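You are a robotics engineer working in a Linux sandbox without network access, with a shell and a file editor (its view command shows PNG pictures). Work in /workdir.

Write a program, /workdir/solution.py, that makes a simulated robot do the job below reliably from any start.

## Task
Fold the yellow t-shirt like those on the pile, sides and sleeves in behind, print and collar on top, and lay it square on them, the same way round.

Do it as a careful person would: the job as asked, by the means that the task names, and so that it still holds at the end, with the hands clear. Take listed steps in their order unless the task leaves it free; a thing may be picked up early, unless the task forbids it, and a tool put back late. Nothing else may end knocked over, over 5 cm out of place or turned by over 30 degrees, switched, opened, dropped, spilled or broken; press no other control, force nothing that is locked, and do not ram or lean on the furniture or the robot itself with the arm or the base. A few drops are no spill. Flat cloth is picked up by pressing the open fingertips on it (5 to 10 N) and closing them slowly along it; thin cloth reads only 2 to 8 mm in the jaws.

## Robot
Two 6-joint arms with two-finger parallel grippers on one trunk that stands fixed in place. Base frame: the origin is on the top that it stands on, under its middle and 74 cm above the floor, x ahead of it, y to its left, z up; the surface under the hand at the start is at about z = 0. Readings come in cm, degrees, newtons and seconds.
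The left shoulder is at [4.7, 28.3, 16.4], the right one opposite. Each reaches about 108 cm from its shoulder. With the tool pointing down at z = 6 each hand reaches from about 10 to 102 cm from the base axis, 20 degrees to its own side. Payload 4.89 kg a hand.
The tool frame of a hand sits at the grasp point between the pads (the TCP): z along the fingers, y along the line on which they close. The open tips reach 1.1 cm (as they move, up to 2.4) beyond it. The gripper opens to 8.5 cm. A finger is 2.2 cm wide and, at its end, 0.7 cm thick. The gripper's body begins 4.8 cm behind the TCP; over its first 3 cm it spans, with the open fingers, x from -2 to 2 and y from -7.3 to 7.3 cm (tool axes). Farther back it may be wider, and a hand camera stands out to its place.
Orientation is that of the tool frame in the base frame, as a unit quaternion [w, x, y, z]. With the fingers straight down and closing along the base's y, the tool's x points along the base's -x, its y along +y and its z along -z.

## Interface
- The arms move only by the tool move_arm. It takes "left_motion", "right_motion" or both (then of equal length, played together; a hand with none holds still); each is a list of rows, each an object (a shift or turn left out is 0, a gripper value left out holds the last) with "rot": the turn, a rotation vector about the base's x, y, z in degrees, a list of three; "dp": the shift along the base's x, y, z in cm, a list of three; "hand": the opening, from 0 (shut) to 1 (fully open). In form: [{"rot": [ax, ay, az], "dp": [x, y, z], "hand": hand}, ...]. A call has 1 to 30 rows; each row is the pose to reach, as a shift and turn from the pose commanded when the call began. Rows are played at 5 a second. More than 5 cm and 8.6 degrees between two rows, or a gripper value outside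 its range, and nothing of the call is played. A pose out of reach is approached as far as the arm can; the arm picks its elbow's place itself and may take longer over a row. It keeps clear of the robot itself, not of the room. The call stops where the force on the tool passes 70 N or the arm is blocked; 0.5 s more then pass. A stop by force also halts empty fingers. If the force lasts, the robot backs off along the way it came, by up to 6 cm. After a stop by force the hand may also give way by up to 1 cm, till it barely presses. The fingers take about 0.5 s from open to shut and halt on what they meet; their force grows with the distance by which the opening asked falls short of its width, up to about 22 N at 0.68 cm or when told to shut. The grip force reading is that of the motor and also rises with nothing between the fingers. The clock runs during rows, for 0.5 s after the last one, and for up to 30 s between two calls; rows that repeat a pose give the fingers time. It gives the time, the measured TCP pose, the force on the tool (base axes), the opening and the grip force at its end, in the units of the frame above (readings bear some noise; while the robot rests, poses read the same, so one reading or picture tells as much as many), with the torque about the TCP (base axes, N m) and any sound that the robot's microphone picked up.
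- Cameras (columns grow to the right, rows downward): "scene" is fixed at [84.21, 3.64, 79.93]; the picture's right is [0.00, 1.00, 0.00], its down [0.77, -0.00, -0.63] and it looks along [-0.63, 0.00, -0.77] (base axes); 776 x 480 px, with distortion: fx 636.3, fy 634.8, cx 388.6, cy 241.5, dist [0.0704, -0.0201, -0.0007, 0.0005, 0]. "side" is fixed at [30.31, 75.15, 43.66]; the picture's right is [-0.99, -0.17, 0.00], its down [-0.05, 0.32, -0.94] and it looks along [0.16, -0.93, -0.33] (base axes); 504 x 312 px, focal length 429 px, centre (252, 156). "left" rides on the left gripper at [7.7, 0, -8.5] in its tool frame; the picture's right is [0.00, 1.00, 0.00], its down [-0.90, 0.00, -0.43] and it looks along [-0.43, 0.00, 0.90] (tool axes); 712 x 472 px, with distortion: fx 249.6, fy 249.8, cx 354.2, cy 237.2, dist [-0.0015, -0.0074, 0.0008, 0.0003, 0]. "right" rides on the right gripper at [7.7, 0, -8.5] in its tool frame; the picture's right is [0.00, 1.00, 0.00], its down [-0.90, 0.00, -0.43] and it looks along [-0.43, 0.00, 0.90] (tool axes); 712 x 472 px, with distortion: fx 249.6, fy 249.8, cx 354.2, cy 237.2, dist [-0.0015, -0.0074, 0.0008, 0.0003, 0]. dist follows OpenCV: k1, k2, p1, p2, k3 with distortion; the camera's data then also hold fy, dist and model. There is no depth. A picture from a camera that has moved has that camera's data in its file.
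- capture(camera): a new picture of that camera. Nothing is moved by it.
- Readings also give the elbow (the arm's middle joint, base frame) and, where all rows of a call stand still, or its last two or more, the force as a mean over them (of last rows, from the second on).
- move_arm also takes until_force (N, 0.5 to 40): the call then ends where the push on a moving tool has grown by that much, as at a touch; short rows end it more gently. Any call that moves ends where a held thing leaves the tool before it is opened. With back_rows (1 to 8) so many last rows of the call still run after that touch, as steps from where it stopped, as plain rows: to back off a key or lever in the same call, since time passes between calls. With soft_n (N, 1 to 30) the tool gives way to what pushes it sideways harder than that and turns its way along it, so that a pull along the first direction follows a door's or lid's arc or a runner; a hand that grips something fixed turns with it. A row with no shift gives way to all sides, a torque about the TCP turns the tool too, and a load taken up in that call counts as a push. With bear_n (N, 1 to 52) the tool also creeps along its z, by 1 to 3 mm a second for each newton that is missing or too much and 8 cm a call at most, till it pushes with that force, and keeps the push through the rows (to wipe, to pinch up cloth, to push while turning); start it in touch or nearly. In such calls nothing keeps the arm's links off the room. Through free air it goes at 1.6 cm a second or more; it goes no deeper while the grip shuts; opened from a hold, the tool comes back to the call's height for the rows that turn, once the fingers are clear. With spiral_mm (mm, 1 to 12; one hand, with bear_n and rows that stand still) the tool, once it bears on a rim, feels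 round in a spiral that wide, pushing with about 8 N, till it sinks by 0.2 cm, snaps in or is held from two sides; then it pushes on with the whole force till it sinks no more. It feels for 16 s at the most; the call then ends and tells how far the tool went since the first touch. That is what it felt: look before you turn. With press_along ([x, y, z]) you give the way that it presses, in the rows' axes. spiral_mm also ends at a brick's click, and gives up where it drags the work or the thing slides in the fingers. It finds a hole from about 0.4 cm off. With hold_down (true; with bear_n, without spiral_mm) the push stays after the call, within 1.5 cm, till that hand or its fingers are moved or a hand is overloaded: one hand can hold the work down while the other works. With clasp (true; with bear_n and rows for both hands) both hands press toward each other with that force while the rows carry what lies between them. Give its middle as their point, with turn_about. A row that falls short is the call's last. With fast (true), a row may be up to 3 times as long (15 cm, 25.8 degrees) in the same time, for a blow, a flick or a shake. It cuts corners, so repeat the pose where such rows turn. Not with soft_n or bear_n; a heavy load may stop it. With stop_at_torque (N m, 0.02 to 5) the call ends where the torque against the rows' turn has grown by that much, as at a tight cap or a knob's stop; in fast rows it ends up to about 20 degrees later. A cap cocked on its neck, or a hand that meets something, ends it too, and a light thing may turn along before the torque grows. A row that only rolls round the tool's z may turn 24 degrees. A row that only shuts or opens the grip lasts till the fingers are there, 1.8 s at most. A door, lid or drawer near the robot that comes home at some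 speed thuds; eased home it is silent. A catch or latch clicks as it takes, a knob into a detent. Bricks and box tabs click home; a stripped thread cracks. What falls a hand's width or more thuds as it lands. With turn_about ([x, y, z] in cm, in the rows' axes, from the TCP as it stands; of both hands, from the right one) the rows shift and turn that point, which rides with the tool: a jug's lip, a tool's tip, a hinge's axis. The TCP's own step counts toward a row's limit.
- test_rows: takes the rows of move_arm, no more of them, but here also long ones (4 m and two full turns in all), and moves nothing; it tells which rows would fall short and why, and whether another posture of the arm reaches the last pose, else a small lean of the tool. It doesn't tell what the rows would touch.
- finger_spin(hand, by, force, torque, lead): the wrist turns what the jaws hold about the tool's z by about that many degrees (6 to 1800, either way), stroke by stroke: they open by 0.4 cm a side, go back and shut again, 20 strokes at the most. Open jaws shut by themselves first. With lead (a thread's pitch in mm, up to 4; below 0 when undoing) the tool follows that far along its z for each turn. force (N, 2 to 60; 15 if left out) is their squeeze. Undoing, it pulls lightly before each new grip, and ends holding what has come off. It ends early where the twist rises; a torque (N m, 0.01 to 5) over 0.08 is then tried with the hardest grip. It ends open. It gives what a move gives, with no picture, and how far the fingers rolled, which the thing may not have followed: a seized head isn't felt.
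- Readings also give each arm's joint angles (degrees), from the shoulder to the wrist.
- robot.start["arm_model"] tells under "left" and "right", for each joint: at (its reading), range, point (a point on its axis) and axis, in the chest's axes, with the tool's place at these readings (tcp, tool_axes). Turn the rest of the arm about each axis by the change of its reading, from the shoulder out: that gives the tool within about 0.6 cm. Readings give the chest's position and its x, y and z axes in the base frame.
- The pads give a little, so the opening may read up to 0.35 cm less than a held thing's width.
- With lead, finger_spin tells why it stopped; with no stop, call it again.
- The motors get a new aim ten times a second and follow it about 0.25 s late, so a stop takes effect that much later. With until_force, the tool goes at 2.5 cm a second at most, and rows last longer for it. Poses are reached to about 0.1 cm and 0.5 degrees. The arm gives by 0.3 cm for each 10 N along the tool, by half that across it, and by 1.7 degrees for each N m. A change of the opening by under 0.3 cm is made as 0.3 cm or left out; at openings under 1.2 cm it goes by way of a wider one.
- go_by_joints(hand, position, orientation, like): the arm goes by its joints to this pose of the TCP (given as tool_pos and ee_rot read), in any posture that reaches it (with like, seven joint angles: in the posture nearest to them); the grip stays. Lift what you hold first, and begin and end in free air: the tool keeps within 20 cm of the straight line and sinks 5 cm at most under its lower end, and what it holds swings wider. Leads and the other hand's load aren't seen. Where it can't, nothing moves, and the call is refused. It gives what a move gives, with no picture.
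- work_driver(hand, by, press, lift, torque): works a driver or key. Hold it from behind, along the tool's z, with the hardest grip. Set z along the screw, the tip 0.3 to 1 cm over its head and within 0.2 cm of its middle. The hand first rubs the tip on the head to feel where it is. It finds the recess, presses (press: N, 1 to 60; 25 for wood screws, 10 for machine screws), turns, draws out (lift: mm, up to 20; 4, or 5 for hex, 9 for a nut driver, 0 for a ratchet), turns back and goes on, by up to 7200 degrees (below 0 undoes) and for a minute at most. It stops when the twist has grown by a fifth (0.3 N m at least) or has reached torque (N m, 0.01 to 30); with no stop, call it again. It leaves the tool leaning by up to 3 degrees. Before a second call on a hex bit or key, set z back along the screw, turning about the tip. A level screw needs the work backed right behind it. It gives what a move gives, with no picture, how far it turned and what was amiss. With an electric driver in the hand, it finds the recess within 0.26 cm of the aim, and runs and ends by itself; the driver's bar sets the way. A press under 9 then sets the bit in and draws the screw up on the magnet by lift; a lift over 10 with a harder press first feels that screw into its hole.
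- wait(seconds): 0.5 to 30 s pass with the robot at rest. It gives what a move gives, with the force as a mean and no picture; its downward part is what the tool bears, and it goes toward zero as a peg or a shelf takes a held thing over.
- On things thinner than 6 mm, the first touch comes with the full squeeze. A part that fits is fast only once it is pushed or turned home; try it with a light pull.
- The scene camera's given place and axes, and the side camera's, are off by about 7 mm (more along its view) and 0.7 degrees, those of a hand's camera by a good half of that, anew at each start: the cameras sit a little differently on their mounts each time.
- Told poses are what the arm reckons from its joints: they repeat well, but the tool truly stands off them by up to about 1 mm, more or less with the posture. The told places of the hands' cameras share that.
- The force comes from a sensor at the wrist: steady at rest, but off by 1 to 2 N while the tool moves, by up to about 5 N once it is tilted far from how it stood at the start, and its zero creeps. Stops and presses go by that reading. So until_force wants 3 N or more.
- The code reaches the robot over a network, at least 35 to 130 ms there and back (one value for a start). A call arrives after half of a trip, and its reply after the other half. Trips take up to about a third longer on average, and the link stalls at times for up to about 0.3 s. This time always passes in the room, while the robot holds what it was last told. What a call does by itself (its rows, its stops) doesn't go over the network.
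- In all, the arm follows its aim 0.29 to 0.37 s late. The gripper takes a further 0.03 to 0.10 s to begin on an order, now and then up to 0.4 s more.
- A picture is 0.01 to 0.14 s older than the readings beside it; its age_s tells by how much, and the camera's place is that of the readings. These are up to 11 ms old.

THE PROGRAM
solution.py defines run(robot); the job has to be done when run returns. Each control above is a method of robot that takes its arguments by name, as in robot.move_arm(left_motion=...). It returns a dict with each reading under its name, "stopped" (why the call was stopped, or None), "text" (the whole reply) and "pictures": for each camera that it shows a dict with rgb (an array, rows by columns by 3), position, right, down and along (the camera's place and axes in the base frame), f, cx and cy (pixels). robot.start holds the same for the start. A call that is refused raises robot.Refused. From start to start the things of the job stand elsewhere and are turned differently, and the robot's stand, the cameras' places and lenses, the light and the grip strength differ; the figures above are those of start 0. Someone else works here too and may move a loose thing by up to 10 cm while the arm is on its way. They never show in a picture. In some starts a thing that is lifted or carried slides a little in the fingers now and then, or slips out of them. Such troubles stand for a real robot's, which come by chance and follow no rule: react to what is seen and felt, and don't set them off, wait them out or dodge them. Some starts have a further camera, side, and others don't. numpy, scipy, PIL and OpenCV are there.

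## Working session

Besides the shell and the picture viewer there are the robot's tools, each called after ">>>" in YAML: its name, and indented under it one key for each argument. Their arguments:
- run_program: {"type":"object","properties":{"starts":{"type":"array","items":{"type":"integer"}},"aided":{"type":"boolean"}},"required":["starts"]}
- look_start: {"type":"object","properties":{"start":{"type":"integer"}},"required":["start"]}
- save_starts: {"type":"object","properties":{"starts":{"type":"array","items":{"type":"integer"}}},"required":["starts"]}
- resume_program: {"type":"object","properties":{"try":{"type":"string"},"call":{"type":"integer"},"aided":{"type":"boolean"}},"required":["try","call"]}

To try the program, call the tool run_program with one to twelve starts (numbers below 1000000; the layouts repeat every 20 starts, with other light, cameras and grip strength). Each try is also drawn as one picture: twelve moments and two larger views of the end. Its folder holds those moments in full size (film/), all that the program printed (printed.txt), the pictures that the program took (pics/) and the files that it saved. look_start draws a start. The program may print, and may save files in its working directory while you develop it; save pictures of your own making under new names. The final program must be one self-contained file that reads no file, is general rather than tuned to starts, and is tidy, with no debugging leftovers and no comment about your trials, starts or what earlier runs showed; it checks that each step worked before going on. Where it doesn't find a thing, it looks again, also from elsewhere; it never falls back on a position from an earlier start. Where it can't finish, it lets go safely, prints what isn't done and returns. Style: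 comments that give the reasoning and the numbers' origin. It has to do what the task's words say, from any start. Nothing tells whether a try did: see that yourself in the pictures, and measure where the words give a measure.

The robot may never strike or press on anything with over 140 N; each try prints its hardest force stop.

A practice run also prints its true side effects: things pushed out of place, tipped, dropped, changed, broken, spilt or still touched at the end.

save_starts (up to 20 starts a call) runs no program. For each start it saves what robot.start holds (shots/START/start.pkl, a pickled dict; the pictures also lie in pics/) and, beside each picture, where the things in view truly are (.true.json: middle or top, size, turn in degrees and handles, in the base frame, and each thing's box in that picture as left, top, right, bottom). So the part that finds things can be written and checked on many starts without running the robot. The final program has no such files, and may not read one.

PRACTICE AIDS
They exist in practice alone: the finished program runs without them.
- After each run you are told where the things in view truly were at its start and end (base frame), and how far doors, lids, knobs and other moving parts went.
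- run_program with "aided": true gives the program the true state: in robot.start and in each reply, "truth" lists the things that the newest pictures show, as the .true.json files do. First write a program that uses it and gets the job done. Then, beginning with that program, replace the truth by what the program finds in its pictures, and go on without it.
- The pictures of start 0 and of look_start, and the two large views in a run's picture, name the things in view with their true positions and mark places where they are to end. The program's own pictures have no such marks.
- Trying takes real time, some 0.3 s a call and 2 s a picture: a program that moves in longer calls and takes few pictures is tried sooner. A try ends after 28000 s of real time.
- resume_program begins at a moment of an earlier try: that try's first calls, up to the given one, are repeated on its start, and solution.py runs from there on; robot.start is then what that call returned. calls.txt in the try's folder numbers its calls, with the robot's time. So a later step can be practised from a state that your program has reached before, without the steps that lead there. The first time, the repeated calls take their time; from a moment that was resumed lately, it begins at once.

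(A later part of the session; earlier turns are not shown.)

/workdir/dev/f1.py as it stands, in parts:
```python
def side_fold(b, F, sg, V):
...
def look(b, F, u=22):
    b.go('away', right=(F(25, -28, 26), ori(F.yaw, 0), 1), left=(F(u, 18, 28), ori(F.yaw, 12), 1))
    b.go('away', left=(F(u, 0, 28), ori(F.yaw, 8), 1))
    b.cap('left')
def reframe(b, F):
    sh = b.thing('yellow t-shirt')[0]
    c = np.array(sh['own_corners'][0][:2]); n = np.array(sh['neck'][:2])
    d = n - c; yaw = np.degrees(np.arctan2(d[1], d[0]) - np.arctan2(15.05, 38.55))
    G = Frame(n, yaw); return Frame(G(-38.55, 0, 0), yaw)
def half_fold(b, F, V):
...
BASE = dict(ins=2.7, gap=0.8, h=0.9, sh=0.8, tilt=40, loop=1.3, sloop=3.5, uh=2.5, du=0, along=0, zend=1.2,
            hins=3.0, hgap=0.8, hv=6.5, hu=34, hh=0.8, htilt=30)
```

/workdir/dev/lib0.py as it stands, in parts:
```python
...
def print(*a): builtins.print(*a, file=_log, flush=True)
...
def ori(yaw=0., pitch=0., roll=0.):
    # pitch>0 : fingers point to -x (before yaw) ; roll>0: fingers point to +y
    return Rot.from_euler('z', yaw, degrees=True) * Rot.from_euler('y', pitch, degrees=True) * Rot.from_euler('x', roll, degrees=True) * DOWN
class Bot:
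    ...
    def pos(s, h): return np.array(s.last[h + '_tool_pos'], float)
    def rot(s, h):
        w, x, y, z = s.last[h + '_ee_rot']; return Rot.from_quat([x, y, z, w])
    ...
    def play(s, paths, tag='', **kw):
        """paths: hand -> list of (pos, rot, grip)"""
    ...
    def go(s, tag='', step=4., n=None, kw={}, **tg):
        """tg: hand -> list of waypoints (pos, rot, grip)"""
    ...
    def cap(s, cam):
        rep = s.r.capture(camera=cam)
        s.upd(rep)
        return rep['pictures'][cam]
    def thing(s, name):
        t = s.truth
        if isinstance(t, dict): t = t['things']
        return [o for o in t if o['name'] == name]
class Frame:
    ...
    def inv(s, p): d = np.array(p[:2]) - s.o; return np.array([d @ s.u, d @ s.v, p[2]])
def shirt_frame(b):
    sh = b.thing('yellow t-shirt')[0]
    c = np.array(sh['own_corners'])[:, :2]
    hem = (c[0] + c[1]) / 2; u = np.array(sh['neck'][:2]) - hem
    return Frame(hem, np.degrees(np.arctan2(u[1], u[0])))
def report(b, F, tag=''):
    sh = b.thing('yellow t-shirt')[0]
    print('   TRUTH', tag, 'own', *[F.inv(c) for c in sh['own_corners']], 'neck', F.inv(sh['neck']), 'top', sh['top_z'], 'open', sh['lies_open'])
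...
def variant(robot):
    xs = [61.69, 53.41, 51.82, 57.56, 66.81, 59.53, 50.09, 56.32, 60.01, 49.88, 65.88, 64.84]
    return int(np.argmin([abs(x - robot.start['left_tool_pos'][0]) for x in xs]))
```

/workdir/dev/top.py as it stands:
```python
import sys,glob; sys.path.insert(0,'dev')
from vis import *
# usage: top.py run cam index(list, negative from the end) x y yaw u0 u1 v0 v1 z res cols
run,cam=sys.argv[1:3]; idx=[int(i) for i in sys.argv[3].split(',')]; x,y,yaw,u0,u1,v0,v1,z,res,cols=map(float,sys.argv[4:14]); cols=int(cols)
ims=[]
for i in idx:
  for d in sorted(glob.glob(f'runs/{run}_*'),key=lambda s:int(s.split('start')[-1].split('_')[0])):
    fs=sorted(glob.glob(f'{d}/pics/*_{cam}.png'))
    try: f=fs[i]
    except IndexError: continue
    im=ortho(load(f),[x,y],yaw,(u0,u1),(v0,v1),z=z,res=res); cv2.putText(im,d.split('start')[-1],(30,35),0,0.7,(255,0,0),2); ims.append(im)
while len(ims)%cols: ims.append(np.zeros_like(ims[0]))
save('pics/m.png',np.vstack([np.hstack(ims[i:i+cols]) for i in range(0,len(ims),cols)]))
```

```bash
cd /workdir; cat > dev/f2.py <<'EOF'
def project(c, P):
    d = np.asarray(P, float) - np.array(c['position']); z = d @ np.array(c['along']); x = d @ np.array(c['right']) / z; y = d @ np.array(c['down']) / z
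    k1, k2, p1, p2, k3 = c.get('dist', [0] * 5); r2 = x * x + y * y; s = 1 + k1 * r2 + k2 * r2 * r2 + k3 * r2 ** 3
    xd = x * s + 2 * p1 * x * y + p2 * (r2 + 2 * x * x); yd = y * s + p1 * (r2 + 2 * y * y) + 2 * p2 * x * y
    bad = (z <= 0) | (r2 > 3.2)
    return np.where(bad, -1e4, c['f'] * xd + c['cx']), np.where(bad, -1e4, c.get('fy', c['f']) * yd + c['cy'])
def extent(c, F, z, ur=(10, 45), vr=(-14, 14)):
    im = cv2.GaussianBlur(c['rgb'], (0, 0), 0.8).astype('f4'); s = im.sum(2) + 1
    m = (((im[..., 0] - im[..., 2]) / s > 0.09) & ((im[..., 1] - im[..., 2]) / s > 0.11) & (s > 120)).astype('f4')
    U, V = np.meshgrid(np.arange(*ur, 0.1), np.arange(*vr, 0.1), indexing='ij')
    x, y = project(c, np.dstack([F.o[0] + U * F.u[0] + V * F.v[0], F.o[1] + U * F.u[1] + V * F.v[1], U * 0 + z]))
    M = cv2.remap(m, x.astype('f4'), y.astype('f4'), cv2.INTER_LINEAR) > 0.5
    us = U[:, 0][M.sum(1) > 60]; vs = V[0][M.sum(0) > 80]
    return us.min(), us.max(), vs.min(), vs.max()
def frame_rot(d, tilt, flip):
    """closing along d (unit xy); fingers lean to point along d by tilt"""
    yaw = np.degrees(np.arctan2(d[1], d[0])) - 90
    return ori(yaw, 0, tilt) * Rot.from_euler('z', 180 * flip, degrees=True)
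def tipz(w): return 2.4 - 1.3 * (w / 8.5) ** 3
def carry(b, F, V, hand='right'):
    look(b, F, 28)
    u0, u1, v0, v1 = extent(b.cap('left'), F, 1.3); print('extent', u0, u1, v0, v1)
    pile = max(b.thing('folded yellow t-shirt'), key=lambda o: o['centre'][2]); P = Frame(pile['centre'], pile['yaw'] + 90)
    um, vm = (u0 + u1) / 2, (v0 + v1) / 2
    # e: edge point, d: inward; pe: where the edge goes, pd: inward there
    if V['edge'] == 'fold': e, d, pe, pd, L, flip = F(u0, vm, 0), F.u, P(-9.9, 0, 0), P.u, u1 - u0, 1
    if V['edge'] == 'left': e, d, pe, pd, L, flip = F(um, v1, 0), -F.v, P(-9.9 + um - u0, -(v1 - v0) / 2, 0), P.v, v1 - v0, 1
    if V['edge'] == 'right': e, d, pe, pd, L, flip = F(um, v0, 0), F.v, P(-9.9 + um - u0, (v1 - v0) / 2, 0), -P.v, v1 - v0, 0
    if V['edge'] == 'neck': e, d, pe, pd, L, flip = F(u1, vm, 0), -F.u, P(-9.9 + u1 - u0, 0, 0), -P.u, u1 - u0, 0
    d3 = np.r_[d, 0]; pd3 = np.r_[pd, 0]; Z = np.array([0, 0, 1.])
    tl = np.radians(V['ptilt']); gap = 0.7; w = (V['pins'] + gap) / np.cos(tl)
    R = frame_rot(d, V['ptilt'], flip); az = R.apply([0, 0, 1]); ay = d3 * np.cos(tl) + Z * np.sin(tl)
    low = e - d3 * gap + Z * (0.7 * np.sin(tl))
    tcp = low + ay * w / 2 - az * tipz(w)
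    b.go('park', left=(F(22, 30, 26), ori(0), 1))
    b.go('to', **{hand: [(tcp + Z * 10, R, w / 8.52), (tcp + Z * 2.0, R, w / 8.52)]})
    b.go('down', step=0.5, kw=dict(until_force=4), **{hand: (tcp - Z * 0.3, R, None)})
    p = b.pos(hand); n = 10
    if V['keep'] == 'inner': end = p + ay * (w - 1) / 2 - Z * (w - 1) * np.sin(tl)
    else: end = p - ay * (w - 1) / 2 + d3 * V['push']
    b.play({hand: [(p + (end - p) * min(1, i / n), R, max(0, w / 8.52 * (1 - i / n))) for i in range(1, n + 3)]}, 'pinch', bear_n=7, press_along=[0, 0, -1])
    b.cap(hand); b.cap('side')
    tip0 = b.pos(hand) + az * 2.4; Lh = L - 2.5; N = 12; path = []
    for i in range(1, N + 1):
        t = i / N; Rt = frame_rot(d, V['ptilt'] * (1 - t), flip); th = t * np.pi / 2
        path.append((tip0 + d3 * Lh * 0.7 * (1 - np.cos(th)) + Z * (Lh + 7) * np.sin(th) - Rt.apply([0, 0, 2.4]), Rt, 0))
    b.play({hand: path}, 'lift'); b.cap('side')
    # the hem side faced d; it has to face away from pd
    R0 = frame_rot(-pd, 0, flip); start = pe + pd3 * (L + V['over'])
    mid = (b.pos(hand) + start) / 2; mid[2] = b.pos(hand)[2]
    ang = (R0 * b.rot(hand).inv()).as_rotvec(degrees=True)[2]
    y0 = np.degrees(np.arctan2(*b.rot(hand).apply([-1, 0, 0])[1::-1])); y1 = np.degrees(np.arctan2(*R0.apply([-1, 0, 0])[1::-1]))
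    b.go('carry', step=3, **{hand: [(mid, ori((y0 + y1) / 2), 0), (np.r_[start[:2], mid[2]], R0, 0)]})
    b.cap('side'); b.cap('scene')
    N = 20; path = []; top = 4.1; endp = pe + pd3 * V['eins']
    span = np.linalg.norm(start - endp)
    for i in range(0, N + 1):
        t = i / N; th = t * np.pi / 2; Rt = frame_rot(-pd, -V['ltilt'] * t, flip)
        zt = top + V['lz'] + (Lh + V['dz'] - V['lz']) * np.cos(th) ** V['pw']
        path.append((start - pd3 * span * np.sin(th) + Z * zt - Rt.apply([0, 0, 2.4]), Rt, 0))
    b.go('lower', step=2, **{hand: path[0]})
    b.play({hand: path[1:11]}, 'lay'); b.cap('side'); b.play({hand: path[11:]}, 'lay'); b.cap('side')
    b.go('open', n=4, **{hand: (None, None, 0.4)})
    p = b.pos(hand)
    b.go('up', step=1.5, **{hand: [(p - pd3 * 3.5 + Z * 2, None, None), (p - pd3 * 4 + Z * 10, None, None)]})
    b.go('look', **{hand: (P(3, 0, 20), ori(P.yaw, 15), 1)}); b.cap(hand); b.cap('side')
    b.go('look', **{hand: (P(-14, 14, 10), ori(P.yaw - 45, -20), 1)}); b.cap(hand)
    report(b, P, 'end')
EOF
cat > dev/e6.py <<'EOF'
def run(robot):
    b = Bot(robot); F = shirt_frame(b); t0 = time.time()
    V = dict(BASE, edge='fold', ptilt=0, pins=3.5, keep='inner', push=0, over=0, eins=2.0, ltilt=30, lz=0.8, dz=-1, pw=1.3, hu=33.5)
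    S = [dict(sloop=2.3, sh=0.55), dict(sloop=2.3, sh=0.4), dict(sloop=2.3, sh=0.55, du=-1), dict(sloop=2.3, sh=0.55, zend=0.6), dict(sloop=1.6, sh=0.4), dict(sloop=2.3, sh=0.55, along=-0.8)]
    k = variant(robot); V.update(S[k % 6])
    V.update([{}, dict(ptilt=20), dict(ptilt=40, keep='outer', push=2, pins=2.5), dict(ptilt=20, pins=4.5, ltilt=0), dict(ptilt=0, pins=4.5, ltilt=45), dict(ptilt=30, pins=3, keep='outer', push=2.5, over=3),
              dict(edge='left'), dict(edge='left', ptilt=20), dict(edge='right', ptilt=20), dict(edge='right', ptilt=40, keep='outer', push=2, pins=2.5), dict(edge='right', ptilt=30, pins=4.5), dict(edge='neck', ptilt=20, pins=4.0, ltilt=15)][k])
    print(V, F.o, F.yaw)
    side_fold(b, F, 1, V); print(time.time() - t0)
    F = reframe(b, F); print('F', F.o, F.yaw)
    side_fold(b, F, -1, V); print(time.time() - t0)
    F = shirt_frame(b); F = Frame(F(-0.3, 0, 0), F.yaw); print('F', F.o, F.yaw)
    half_fold(b, F, V); print(time.time() - t0)
    carry(b, F, V); print(time.time() - t0)
EOF
cat dev/lib0.py dev/f1.py dev/f2.py dev/e6.py > solution.py
```

```text
(no output)
```

>>> run_program:
  starts: [0,20,40,60,80,100,120,140,160,180,200,220]
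  aided: true

```text
start 0: the program ran to its end; ended at 109 s after 62 calls; force stops 0; side effects: none; picture: runs/010_start0/film.png
truly, at the start (base frame, cm): yellow t-shirt middle [39.6, 5.7, 0.2], its own corners (two of the hem, then the upper outer ends) [[22.8, -13.4, 0.2], [16.3, 16.0, 0.3], [44.5, 30.4, 0.3], [54.4, -14.6, 0.3]], the middle of its top edge [57.2, 9.6, 0.2], 100% lying open; folded yellow t-shirt middle [42.8, -33.2, 3.0], turned -118.0 degrees; folded yellow t-shirt middle [42.5, -34.0, 1.0], turned -121.0 degrees; silk primula pot middle [74.0, 52.8, 6.5], turned -90.0 degrees
truly, at the end (base frame, cm): yellow t-shirt middle [50.2, 7.5, 2.6], its own corners (two of the hem, then the upper outer ends) [[56.4, 2.3, 0.2], [53.5, 12.6, 0.2], [54.6, 6.4, 1.2], [55.4, 10.7, 1.3]], the middle of its top edge [54.0, 8.8, 0.2], 24% lying open; folded yellow t-shirt middle [42.8, -33.2, 3.0], turned -118.0 degrees; folded yellow t-shirt middle [42.5, -34.0, 1.0], turned -121.0 degrees

start 20: the program ran to its end; ended at 114 s after 62 calls; force stops 0; side effects: none; picture: runs/010_start20/film.png
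truly, at the start (base frame, cm): yellow t-shirt middle [39.6, 5.7, 0.2], its own corners (two of the hem, then the upper outer ends) [[22.8, -13.4, 0.2], [16.3, 16.0, 0.3], [44.5, 30.4, 0.3], [54.4, -14.6, 0.3]], the middle of its top edge [57.2, 9.6, 0.2], 100% lying open; folded yellow t-shirt middle [42.8, -33.2, 3.0], turned -118.0 degrees; silk primula pot middle [74.0, 52.8, 6.5], turned -90.0 degrees; folded yellow t-shirt middle [42.5, -34.0, 1.0], turned -121.0 degrees
truly, at the end (base frame, cm): yellow t-shirt middle [41.1, -32.8, 5.6], its own corners (two of the hem, then the upper outer ends) [[49.1, -30.6, 4.2], [44.1, -45.4, 4.2], [44.1, -32.1, 7.5], [44.5, -36.6, 5.2]], the middle of its top edge [49.5, -37.8, 6.6], 30% lying open; folded yellow t-shirt middle [42.8, -33.2, 3.0], turned -118.0 degrees; folded yellow t-shirt middle [42.5, -34.0, 1.0], turned -121.0 degrees

start 40: the program ran to its end; ended at 105 s after 62 calls; force stops 0; side effects: none; picture: runs/010_start40/film.png
truly, at the start (base frame, cm): yellow t-shirt middle [39.6, 5.7, 0.2], its own corners (two of the hem, then the upper outer ends) [[22.8, -13.4, 0.2], [16.3, 16.0, 0.3], [44.5, 30.4, 0.3], [54.4, -14.6, 0.3]], the middle of its top edge [57.2, 9.6, 0.2], 100% lying open; folded yellow t-shirt middle [42.8, -33.2, 3.0], turned -118.0 degrees; folded yellow t-shirt middle [42.5, -34.0, 1.0], turned -121.0 degrees; silk primula pot middle [74.0, 52.8, 6.5], turned -90.0 degrees
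truly, at the end (base frame, cm): yellow t-shirt middle [49.5, 8.5, 3.6], its own corners (two of the hem, then the upper outer ends) [[53.0, 1.0, 0.1], [50.1, 15.1, 0.1], [51.8, 8.1, 0.5], [54.0, 8.6, 0.1]], the middle of its top edge [49.5, 9.1, 0.2], 18% lying open; folded yellow t-shirt middle [42.8, -33.2, 3.0], turned -118.0 degrees; folded yellow t-shirt middle [42.5, -34.0, 1.0], turned -121.0 degrees

start 60: the program ran to its end; ended at 107 s after 62 calls; force stops 0; side effects: none; picture: runs/010_start60/film.png
truly, at the start (base frame, cm): yellow t-shirt middle [39.6, 5.7, 0.2], its own corners (two of the hem, then the upper outer ends) [[22.8, -13.4, 0.2], [16.3, 16.0, 0.3], [44.5, 30.4, 0.3], [54.4, -14.6, 0.3]], the middle of its top edge [57.2, 9.6, 0.2], 100% lying open; folded yellow t-shirt middle [42.8, -33.2, 3.0], turned -118.0 degrees; folded yellow t-shirt middle [42.5, -34.0, 1.0], turned -121.0 degrees; silk primula pot middle [74.0, 52.8, 6.5], turned -90.0 degrees
truly, at the end (base frame, cm): yellow t-shirt middle [59.1, -14.3, 3.2], its own corners (two of the hem, then the upper outer ends) [[61.3, -19.6, 0.2], [66.2, -9.0, 0.2], [63.7, -13.9, 3.1], [52.4, -20.2, 0.1]], the middle of its top edge [63.5, -13.0, 0.2], 21% lying open; folded yellow t-shirt middle [42.8, -33.2, 3.0], turned -118.0 degrees; folded yellow t-shirt middle [42.5, -34.0, 1.0], turned -121.0 degrees; silk primula pot middle [74.0, 52.8, 6.5], turned -90.0 degrees

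start 80: the program crashed; ended at 94 s after 52 calls; force stops 0; side effects: none; picture: runs/010_start80/film.png
truly, at the start (base frame, cm): yellow t-shirt middle [39.6, 5.7, 0.2], its own corners (two of the hem, then the upper outer ends) [[22.8, -13.4, 0.2], [16.3, 16.0, 0.3], [44.5, 30.4, 0.3], [54.4, -14.6, 0.3]], the middle of its top edge [57.2, 9.6, 0.2], 100% lying open; silk primula pot middle [74.0, 52.8, 6.5], turned -90.0 degrees; folded yellow t-shirt middle [42.8, -33.2, 3.0], turned -118.0 degrees; folded yellow t-shirt middle [42.5, -34.0, 1.0], turned -121.0 degrees
truly, at the end (base frame, cm): yellow t-shirt middle [50.9, 4.2, 3.5], its own corners (two of the hem, then the upper outer ends) [[61.8, 1.8, 0.2], [56.2, 9.6, 0.2], [52.5, 2.5, 0.4], [55.1, 5.4, 0.1]], the middle of its top edge [49.3, 3.4, 0.9], 21% lying open; folded yellow t-shirt middle [42.8, -33.2, 3.0], turned -118.0 degrees; folded yellow t-shirt middle [42.5, -34.0, 1.0], turned -121.0 degrees
Traceback (most recent call last):
  File "solution.py", line 240, in run
    carry(b, F, V); print(time.time() - t0)
    ~~~~~^^^^^^^^^
  File "solution.py", line 220, in carry
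    b.play({hand: path[1:11]}, 'lay'); b.cap('side'); b.play({hand: path[11:]}, 'lay'); b.cap('side')
    ~~~~~~^^^^^^^^^^^^^^^^^^^^^^^^^^^
  File "solution.py", line 37, in play
    s.upd(s.r.move_arm(**args, **kw))
          ~~~~~~~~~~~~^^^^^^^^^^^^^^
Refused: row 1 steps farther than a row can; nothing moved

start 100: the program ran to its end; ended at 108 s after 62 calls; force stops 0; side effects: none; picture: runs/010_start100/film.png
truly, at the start (base frame, cm): yellow t-shirt middle [39.6, 5.7, 0.2], its own corners (two of the hem, then the upper outer ends) [[22.8, -13.4, 0.2], [16.3, 16.0, 0.3], [44.5, 30.4, 0.3], [54.4, -14.6, 0.3]], the middle of its top edge [57.2, 9.6, 0.2], 100% lying open; folded yellow t-shirt middle [42.8, -33.2, 3.0], turned -118.0 degrees; silk primula pot middle [74.0, 52.8, 6.5], turned -90.0 degrees; folded yellow t-shirt middle [42.5, -34.0, 1.0], turned -121.0 degrees
truly, at the end (base frame, cm): yellow t-shirt middle [47.4, 7.9, 2.6], its own corners (two of the hem, then the upper outer ends) [[55.6, 0.3, 0.2], [52.6, 15.1, 0.2], [52.5, 8.7, 0.8], [54.1, 8.9, 0.3]], the middle of its top edge [50.9, 9.4, 0.1], 24% lying open; folded yellow t-shirt middle [42.8, -33.2, 3.0], turned -118.0 degrees; folded yellow t-shirt middle [42.5, -34.0, 1.0], turned -121.0 degrees

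start 120: the program ran to its end; ended at 107 s after 62 calls; force stops 0; side effects: none; picture: runs/010_start120/film.png
truly, at the start (base frame, cm): yellow t-shirt middle [39.6, 5.7, 0.2], its own corners (two of the hem, then the upper outer ends) [[22.8, -13.4, 0.2], [16.3, 16.0, 0.3], [44.5, 30.4, 0.3], [54.4, -14.6, 0.3]], the middle of its top edge [57.2, 9.6, 0.2], 100% lying open; folded yellow t-shirt middle [42.8, -33.2, 3.0], turned -118.0 degrees; folded yellow t-shirt middle [42.5, -34.0, 1.0], turned -121.0 degrees; silk primula pot middle [74.0, 52.8, 6.5], turned -90.0 degrees
truly, at the end (base frame, cm): yellow t-shirt middle [41.9, -30.7, 4.3], its own corners (two of the hem, then the upper outer ends) [[54.5, -29.2, 1.2], [46.1, -42.3, 5.4], [44.4, -30.8, 4.7], [49.8, -21.5, 0.3]], the middle of its top edge [50.5, -33.4, 4.7], 39% lying open; folded yellow t-shirt middle [42.8, -33.2, 3.0], turned -118.0 degrees; folded yellow t-shirt middle [42.5, -34.0, 1.0], turned -121.0 degrees

start 140: the program ran to its end; ended at 106 s after 62 calls; force stops 0; side effects: none; picture: runs/010_start140/film.png
truly, at the start (base frame, cm): yellow t-shirt middle [39.6, 5.7, 0.2], its own corners (two of the hem, then the upper outer ends) [[22.8, -13.4, 0.2], [16.3, 16.0, 0.3], [44.5, 30.4, 0.3], [54.4, -14.6, 0.3]], the middle of its top edge [57.2, 9.6, 0.2], 100% lying open; folded yellow t-shirt middle [42.8, -33.2, 3.0], turned -118.0 degrees; folded yellow t-shirt middle [42.5, -34.0, 1.0], turned -121.0 degrees; silk primula pot middle [74.0, 52.8, 6.5], turned -90.0 degrees
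truly, at the end (base frame, cm): yellow t-shirt middle [42.1, -31.4, 4.4], its own corners (two of the hem, then the upper outer ends) [[54.0, -29.5, 3.0], [47.0, -42.1, 5.6], [45.1, -32.0, 4.7], [48.5, -20.2, 0.1]], the middle of its top edge [50.3, -34.7, 5.2], 38% lying open; folded yellow t-shirt middle [42.8, -33.2, 3.0], turned -118.0 degrees; folded yellow t-shirt middle [42.5, -34.0, 1.0], turned -121.0 degrees

start 160: the program ran to its end; ended at 101 s after 62 calls; force stops 0; side effects: none; picture: runs/010_start160/film.png
truly, at the start (base frame, cm): yellow t-shirt middle [39.6, 5.7, 0.2], its own corners (two of the hem, then the upper outer ends) [[22.8, -13.4, 0.2], [16.3, 16.0, 0.3], [44.5, 30.4, 0.3], [54.4, -14.6, 0.3]], the middle of its top edge [57.2, 9.6, 0.2], 100% lying open; folded yellow t-shirt middle [42.8, -33.2, 3.0], turned -118.0 degrees; folded yellow t-shirt middle [42.5, -34.0, 1.0], turned -121.0 degrees; silk primula pot middle [74.0, 52.8, 6.5], turned -90.0 degrees
truly, at the end (base frame, cm): yellow t-shirt middle [46.7, 8.6, 2.1], its own corners (two of the hem, then the upper outer ends) [[55.9, 12.0, 1.9], [51.4, 14.3, 0.1], [44.0, 14.8, 0.1], [44.9, 12.6, 1.5]], the middle of its top edge [53.8, 14.1, 1.8], 22% lying open; folded yellow t-shirt middle [42.8, -33.2, 3.0], turned -118.0 degrees; folded yellow t-shirt middle [42.5, -34.0, 1.0], turned -121.0 degrees

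start 180: the program ran to its end; ended at 102 s after 62 calls; force stops 0; side effects: none; picture: runs/010_start180/film.png
truly, at the start (base frame, cm): yellow t-shirt middle [39.6, 5.7, 0.2], its own corners (two of the hem, then the upper outer ends) [[22.8, -13.4, 0.2], [16.3, 16.0, 0.3], [44.5, 30.4, 0.3], [54.4, -14.6, 0.3]], the middle of its top edge [57.2, 9.6, 0.2], 100% lying open; folded yellow t-shirt middle [42.8, -33.2, 3.0], turned -118.0 degrees; folded yellow t-shirt middle [42.5, -34.0, 1.0], turned -121.0 degrees; silk primula pot middle [74.0, 52.8, 6.5], turned -90.0 degrees
truly, at the end (base frame, cm): yellow t-shirt middle [53.9, -12.1, 1.1], its own corners (two of the hem, then the upper outer ends) [[61.6, -20.0, 0.2], [67.1, -7.4, 0.2], [53.7, -13.7, 0.7], [52.9, -26.7, 1.4]], the middle of its top edge [61.7, -13.5, 0.2], 38% lying open; folded yellow t-shirt middle [42.3, -33.3, 3.0], turned -116.0 degrees; folded yellow t-shirt middle [42.5, -34.1, 1.0], turned -119.0 degrees; silk primula pot middle [74.0, 52.8, 6.5], turned -90.0 degrees

start 200: the program ran to its end; ended at 102 s after 62 calls; force stops 0; side effects: none; picture: runs/010_start200/film.png
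truly, at the start (base frame, cm): yellow t-shirt middle [39.6, 5.7, 0.2], its own corners (two of the hem, then the upper outer ends) [[22.8, -13.4, 0.2], [16.3, 16.0, 0.3], [44.5, 30.4, 0.3], [54.4, -14.6, 0.3]], the middle of its top edge [57.2, 9.6, 0.2], 100% lying open; silk primula pot middle [74.0, 52.8, 6.5], turned -90.0 degrees; folded yellow t-shirt middle [42.8, -33.2, 3.0], turned -118.0 degrees; folded yellow t-shirt middle [42.5, -34.0, 1.0], turned -121.0 degrees
truly, at the end (base frame, cm): yellow t-shirt middle [43.0, -31.7, 5.5], its own corners (two of the hem, then the upper outer ends) [[54.0, -31.1, 4.9], [46.1, -37.6, 4.5], [44.5, -27.8, 4.2], [43.5, -35.5, 5.5]], the middle of its top edge [51.3, -38.4, 4.2], 29% lying open; folded yellow t-shirt middle [42.8, -33.2, 3.0], turned -118.0 degrees; folded yellow t-shirt middle [42.5, -34.0, 1.0], turned -121.0 degrees

start 220: the program ran to its end; ended at 107 s after 62 calls; force stops 0; side effects: none; picture: runs/010_start220/film.png
truly, at the start (base frame, cm): yellow t-shirt middle [39.6, 5.7, 0.2], its own corners (two of the hem, then the upper outer ends) [[22.8, -13.4, 0.2], [16.3, 16.0, 0.3], [44.5, 30.4, 0.3], [54.4, -14.6, 0.3]], the middle of its top edge [57.2, 9.6, 0.2], 100% lying open; silk primula pot middle [74.0, 52.8, 6.5], turned -90.0 degrees; folded yellow t-shirt middle [42.8, -33.2, 3.0], turned -118.0 degrees; folded yellow t-shirt middle [42.5, -34.0, 1.0], turned -121.0 degrees
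truly, at the end (base frame, cm): yellow t-shirt middle [40.6, -18.5, 2.9], its own corners (two of the hem, then the upper outer ends) [[38.6, -32.8, 4.2], [43.4, -27.5, 4.3], [39.6, -14.3, 0.8], [38.5, -11.6, 2.1]], the middle of its top edge [44.0, -7.1, 0.2], 30% lying open; folded yellow t-shirt middle [42.8, -33.2, 3.0], turned -118.0 degrees; folded yellow t-shirt middle [42.5, -34.0, 1.0], turned -121.0 degrees
```

```bash
cd /workdir; for s in 0 20 40 60 80 100 120 140 160 180 200 220; do f=runs/010_start$s/log.txt; echo $s $(grep ' pinch ' $f | grep -o 'w[0-9.]*' | tr '\n' ' ') lift $(grep ' lift ' $f | grep -o 'w[0-9.]*' | tail -1) $(grep 'stop=st' $f | grep -v ' down ' | cut -c1-100) $(grep extent $f | cut -c1-100) $(tail -2 $f); done; python3 dev/top.py 010 right -2 42.8 -33.2 -28 -15 15 -15 15 5 10 6
```

```text
0 w0.32 w0.41 w0.44 w0.32 w0.44 w0.41 w8.52 w0.65 lift w0.48 extent 18.59999999999997 37.6999999999999 -10.300000000000013 8.999999999999918 TRUTH end own [-4.66 37.73 0.2 ] [-12.05 45.46 0.2 ] [-8.17 40.5 1.2 ] [-9.48 44.68 1.3 ] neck [-9.83 42.34 0.2 ] top 7.3 open 0.24 575.504182100296
20 w0.4 w0.32 w0.27 w0.36 w0.48 w0.4 w8.53 w0.67 lift w0.63 extent 18.59999999999997 37.4999999999999 -9.900000000000015 9.199999999999918 TRUTH end own [4.34 5.25 4.2 ] [ 6.88 -10.16 4.2 ] [0.63 1.58 7.5 ] [ 3.1 -2.2 5.2] neck [ 8.08 -0.92 6.6 ] top 8.9 open 0.3 597.780326128006
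40 w0.37 w0.3 w0.41 w0.37 w0.41 w0.44 w8.51 w0.37 lift w0.37 extent 18.29999999999997 36.799999999999905 -9.800000000000015 8.89999999999992 TRUTH end own [-7.05 34.99 0.1 ] [-16.23 46.07 0.1 ] [-11.44 40.69 0.5 ] [-9.73 42.17 0.1 ] neck [-13.94 40.49 0.2 ] top 10.4 open 0.18 510.1494679450989
60 w0.41 w0.29 w0.29 w0.24 w0.41 w0.48 w8.52 w0.6 lift w0.48 extent 17.399999999999974 35.899999999999906 -14.0 10.399999999999913 TRUTH end own [ 9.95 20.69 0.2 ] [ 9.3 32.35 0.2 ] [ 9.39 26.85 3.1 ] [ 2.37 15.99 0.1 ] neck [ 8.79 27.55 0.2 ] top 10.8 open 0.21 508.9473822116852
80 w0.39 w0.36 w0.39 w0.44 w0.75 w0.65 w8.53 w0.68 lift w0.39 [88.9] carry stop=stopped in row 6 (right hand): the held thing left the tool; the commanded pose is extent 18.699999999999967 37.399999999999906 -9.900000000000015 9.299999999999919 [88.9] carry stop=stopped in row 6 (right hand): the held thing left the tool; the commanded pose is now the measured one | l [33.59 35.6 26.07] F[-0.3 -0.4 0.1] w8.53 g0.1 | r [52.32 1.32 26.12] F[ 0. 0.7 -0.1] w0.21 g0.0 [93.3] lower stop=None | l [33.59 35.6 26.07] F[-0.3 -0.6 0. ] w8.53 g0.0 | r [ 51.14 -23.9 23.27] F[-0.2 0.7 0.2] w0.0 g27.9
100 w0.48 w0.41 w0.48 w0.43 w0.77 w0.72 w8.47 w0.48 lift w0.43 extent 18.49999999999997 37.7999999999999 -9.900000000000015 9.499999999999915 TRUTH end own [-4.43 35.59 0.2 ] [-14.02 47.25 0.2 ] [-11.11 41.55 0.8 ] [-9.79 42.48 0.3 ] neck [-12.85 41.42 0.1 ] top 7.2 open 0.24 527.8015604019165
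120 w0.32 w0.4 w0.36 w0.36 w0.4 w0.36 w8.53 w0.56 lift w0.56 extent 18.999999999999968 37.6999999999999 -9.600000000000016 9.499999999999915 TRUTH end own [8.45 9.02 1.2 ] [ 7.19 -6.49 5.4 ] [0.29 2.87 4.7 ] [ 0.69 13.62 0.3 ] neck [6.89 3.44 4.7 ] top 7.8 open 0.39 656.0834712982178
140 w0.36 w0.31 w0.31 w0.28 w0.45 w0.39 w8.48 w0.76 lift w0.67 extent 18.19999999999997 37.299999999999905 -9.600000000000016 9.499999999999915 TRUTH end own [8.15 8.52 3. ] [ 7.89 -5.89 5.6 ] [1.47 2.14 4.7 ] [-1.07 14.15 0.1 ] neck [7.33 2.2 5.2 ] top 7.9 open 0.38 623.860458612442
160 w0.33 w0.33 w0.41 w0.37 w0.52 w0.48 w8.51 w0.7 lift w0.63 extent 18.89999999999997 37.5999999999999 -10.500000000000012 8.699999999999918 TRUTH end own [-9.65 46.06 1.9 ] [-14.71 45.98 0.1 ] [-21.48 42.94 0.1 ] [-19.65 41.42 1.5 ] neck [-12.49 46.93 1.8 ] top 5.7 open 0.22 516.9364147186279
180 w0.4 w0.4 w0.35 w0.24 w0.73 w0.2 w8.51 w0.0 lift w0.0 extent 17.89999999999997 37.399999999999906 -14.0 11.099999999999909 TRUTH end own [10.4 20.48 0.2 ] [ 9.34 34.19 0.2 ] [ 0.47 22.33 0.7 ] [ 5.87 10.48 1.4 ] neck [ 7.44 26.27 0.2 ] top 4.3 open 0.38 461.75336956977844
200 w0.32 w0.35 w0.35 w0.29 w0.45 w0.45 w8.51 w0.83 lift w0.77 extent 17.199999999999974 36.6999999999999 -9.500000000000016 9.699999999999918 TRUTH end own [8.9 7.11 4.9 ] [ 4.98 -2.34 4.5 ] [-1.03 5.57 4.2 ] [ 1.7 -1.7 5.5] neck [ 9.95 -0.6 4.2 ] top 9.1 open 0.29 648.454521894455
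220 w0.3 w0.33 w0.33 w0.33 w0.41 w0.48 w8.51 w0.33 lift w0.18 extent 18.999999999999968 37.4999999999999 -9.200000000000017 9.399999999999917 TRUTH end own [-3.9 -1.62 4.2 ] [-2.15 5.31 4.3 ] [-11.7 15.19 0.8 ] [-13.94 17.05 2.1 ] neck [-11.19 23.61 0.2 ] top 7.9 open 0.3 596.2398405075073
```

View /workdir/pics/m.png

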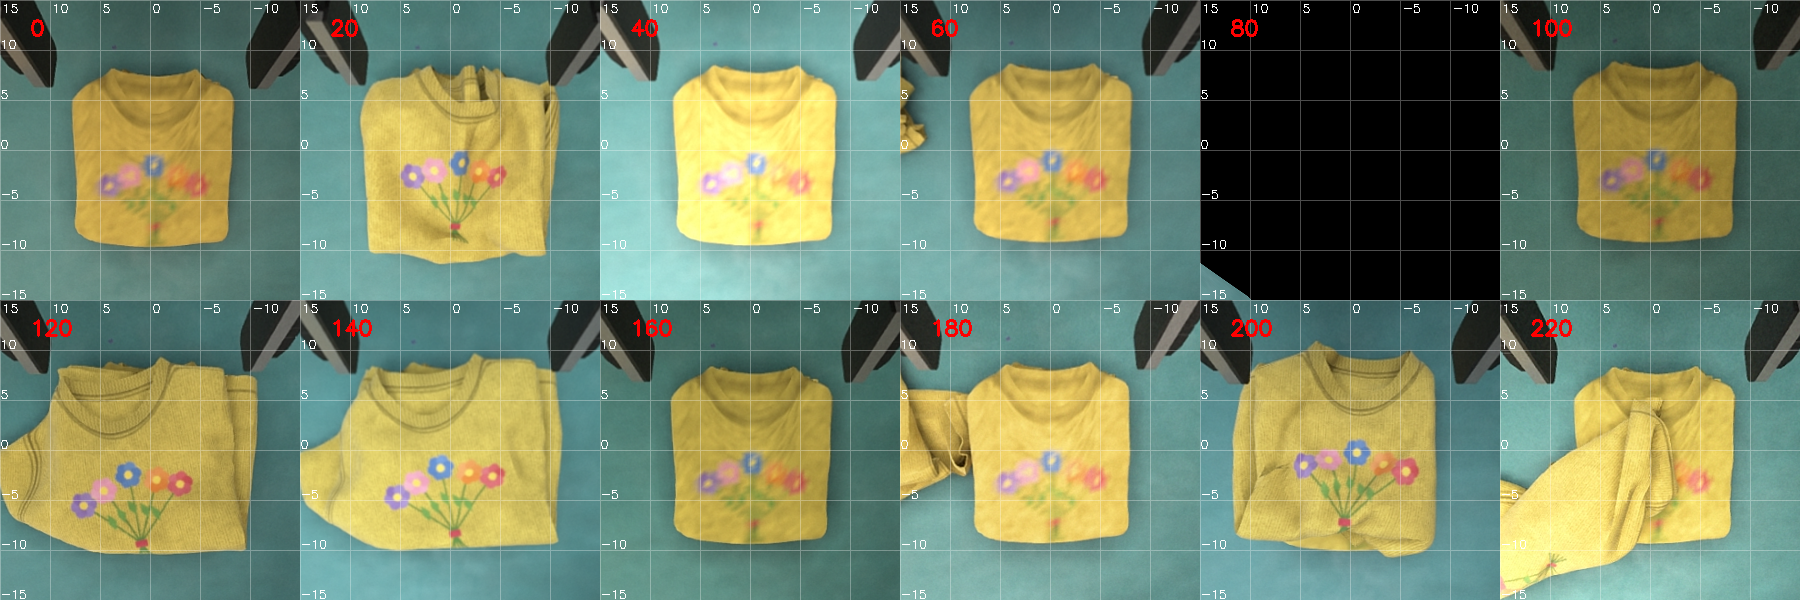

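```bash
cd /workdir; ls; ls dev runs | head -100; cat dev/lib0.py
```

```text
dev
pics
runs
shots
solution.py
start0
dev:
col.py
e1.py
e2.py
e3.py
e4.py
e5.py
e6.py
f1.py
f2.py
lib0.py
mont.py
top.py
vis.py

runs:
002_start4
003_start6
004_start0
005_start0
005_start1
005_start15
007_start0
007_start100
007_start120
007_start140
007_start20
007_start40
007_start60
007_start80
008_start0
009_start0
009_start100
009_start120
009_start140
009_start160
009_start180
009_start20
009_start40
009_start60
009_start80
010_start0
010_start100
010_start120
010_start140
010_start160
010_start180
010_start20
010_start200
010_start220
010_start40
010_start60
010_start80
import numpy as np, cv2, time, json
from scipy.spatial.transform import Rotation as Rot
import builtins
_log = open('log.txt', 'w')
def print(*a): builtins.print(*a, file=_log, flush=True)
np.set_printoptions(precision=2, suppress=True, linewidth=200)
DOWN = Rot.from_quat([0, 1, 0, 0])
def ori(yaw=0., pitch=0., roll=0.):
    # pitch>0 : fingers point to -x (before yaw) ; roll>0: fingers point to +y
    return Rot.from_euler('z', yaw, degrees=True) * Rot.from_euler('y', pitch, degrees=True) * Rot.from_euler('x', roll, degrees=True) * DOWN
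class Bot:
    def __init__(s, robot):
        s.r = robot; s.last = robot.start; s.truth = robot.start.get('truth')
    def upd(s, rep):
        if 'left_tool_pos' in rep: s.last = rep
        if rep.get('truth'): s.truth = rep['truth']
        return rep
    def pos(s, h): return np.array(s.last[h + '_tool_pos'], float)
    def rot(s, h):
        w, x, y, z = s.last[h + '_ee_rot']; return Rot.from_quat([x, y, z, w])
    def show(s, tag=''):
        l = s.last
        print(f"[{l['time_s']:.1f}] {tag} stop={l.get('stopped')}", *[f"| {h[0]} {s.pos(h)} F{np.array(l[h+'_ft_force'])} w{l[h+'_grip_width']} g{l[h+'_gripper_force']}" for h in ('left', 'right')])
    def play(s, paths, tag='', **kw):
        """paths: hand -> list of (pos, rot, grip)"""
        n = len(next(iter(paths.values())))
        for i in range(0, n, 30):
            args = {}
            for h, p in paths.items():
                p0, r0 = s.pos(h), s.rot(h)
                rows = []
                for (q, r, g) in p[i:i + 30]:
                    row = {'dp': [float(v) for v in np.array(q) - p0], 'rot': [float(v) for v in (r * r0.inv()).as_rotvec(degrees=True)]}
                    if g is not None: row['hand'] = float(g)
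                    rows.append(row)
                args[h + '_motion'] = rows
            s.upd(s.r.move_arm(**args, **kw))
            s.show(tag)
            if s.last.get('stopped'): break
        return s.last
    def go(s, tag='', step=4., n=None, kw={}, **tg):
        """tg: hand -> list of waypoints (pos, rot, grip)"""
        tg = {h: (w if isinstance(w, list) else [w]) for h, w in tg.items()}
        cur = {h: (s.pos(h), s.rot(h), s.last[h + '_grip_width'] / 8.52) for h in tg}
        paths = {h: [] for h in tg}
        for k in range(len(next(iter(tg.values())))):
            m = 1
            W = {}
            for h in tg:
                p, r, g = tg[h][k]
                p = cur[h][0] if p is None else np.array(p, float); r = cur[h][1] if r is None else r
                W[h] = (p, r, g)
                m = max(m, int(np.ceil(np.linalg.norm(p - cur[h][0]) / step)), int(np.ceil(np.degrees((r * cur[h][1].inv()).magnitude()) / 7.5)))
            if n: m = max(m, n)
            for h in tg:
                p, r, g = W[h]; p0, r0, g0 = cur[h]
                rv = (r * r0.inv()).as_rotvec()
                for i in range(1, m + 1):
                    t = i / m
                    paths[h].append((p0 + t * (p - p0), Rot.from_rotvec(rv * t) * r0, None if g is None else float(np.clip(g0 + t * (g - g0), 0, 1))))
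                cur[h] = (p, r, g0 if g is None else g)
        return s.play(paths, tag, **kw)
    def test(s, **tg):
        args = {}
        for h, w in tg.items():
            w = w if isinstance(w, list) else [w]
            args[h + '_motion'] = [dict({'dp': [float(v) for v in np.array(q) - s.pos(h)], 'rot': [float(v) for v in (r * s.rot(h).inv()).as_rotvec(degrees=True)]}, **({} if g is None else {'hand': g})) for q, r, g in w]
        return s.r.test_rows(**args)
    def cap(s, cam):
        rep = s.r.capture(camera=cam)
        s.upd(rep)
        return rep['pictures'][cam]
    def thing(s, name):
        t = s.truth
        if isinstance(t, dict): t = t['things']
        return [o for o in t if o['name'] == name]
class Frame:
    def __init__(s, o, yaw):
        s.o = np.array(o[:2], float); s.yaw = yaw
        s.u = np.array([np.cos(np.radians(yaw)), np.sin(np.radians(yaw))]); s.v = np.array([-s.u[1], s.u[0]])
    def __call__(s, a, b, z): return np.r_[s.o + a * s.u + b * s.v, z]
    def inv(s, p): d = np.array(p[:2]) - s.o; return np.array([d @ s.u, d @ s.v, p[2]])
def shirt_frame(b):
    sh = b.thing('yellow t-shirt')[0]
    c = np.array(sh['own_corners'])[:, :2]
    hem = (c[0] + c[1]) / 2; u = np.array(sh['neck'][:2]) - hem
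    return Frame(hem, np.degrees(np.arctan2(u[1], u[0])))
def report(b, F, tag=''):
    sh = b.thing('yellow t-shirt')[0]
    print('   TRUTH', tag, 'own', *[F.inv(c) for c in sh['own_corners']], 'neck', F.inv(sh['neck']), 'top', sh['top_z'], 'open', sh['lies_open'])
def pinch(b, grips, w=3.0, force=7, keep=1.0, n=8):
    """grips: hand -> (centre xy, rot, inward unit xy). The inner finger stays if keep=1."""
    b.go('over', **{h: [(np.r_[c[:2], 7], r, w / 8.52), (np.r_[c[:2], 3.0], r, w / 8.52)] for h, (c, r, d) in grips.items()})
    b.play({h: [(np.r_[c[:2], 2.55], r, None)] * 4 for h, (c, r, d) in grips.items()}, 'bear', bear_n=force)
    paths = {}
    for h, (c, r, d) in grips.items():
        p = b.pos(h)
        paths[h] = [(p + np.r_[d, 0] * keep * (w - 0.5) / 2 * min(1, i / n), b.rot(h), max(0, w / 8.52 * (1 - i / n))) for i in range(1, n + 3)]
    b.play(paths, 'pinch', bear_n=force)
def variant(robot):
    xs = [61.69, 53.41, 51.82, 57.56, 66.81, 59.53, 50.09, 56.32, 60.01, 49.88, 65.88, 64.84]
    return int(np.argmin([abs(x - robot.start['left_tool_pos'][0]) for x in xs]))
```

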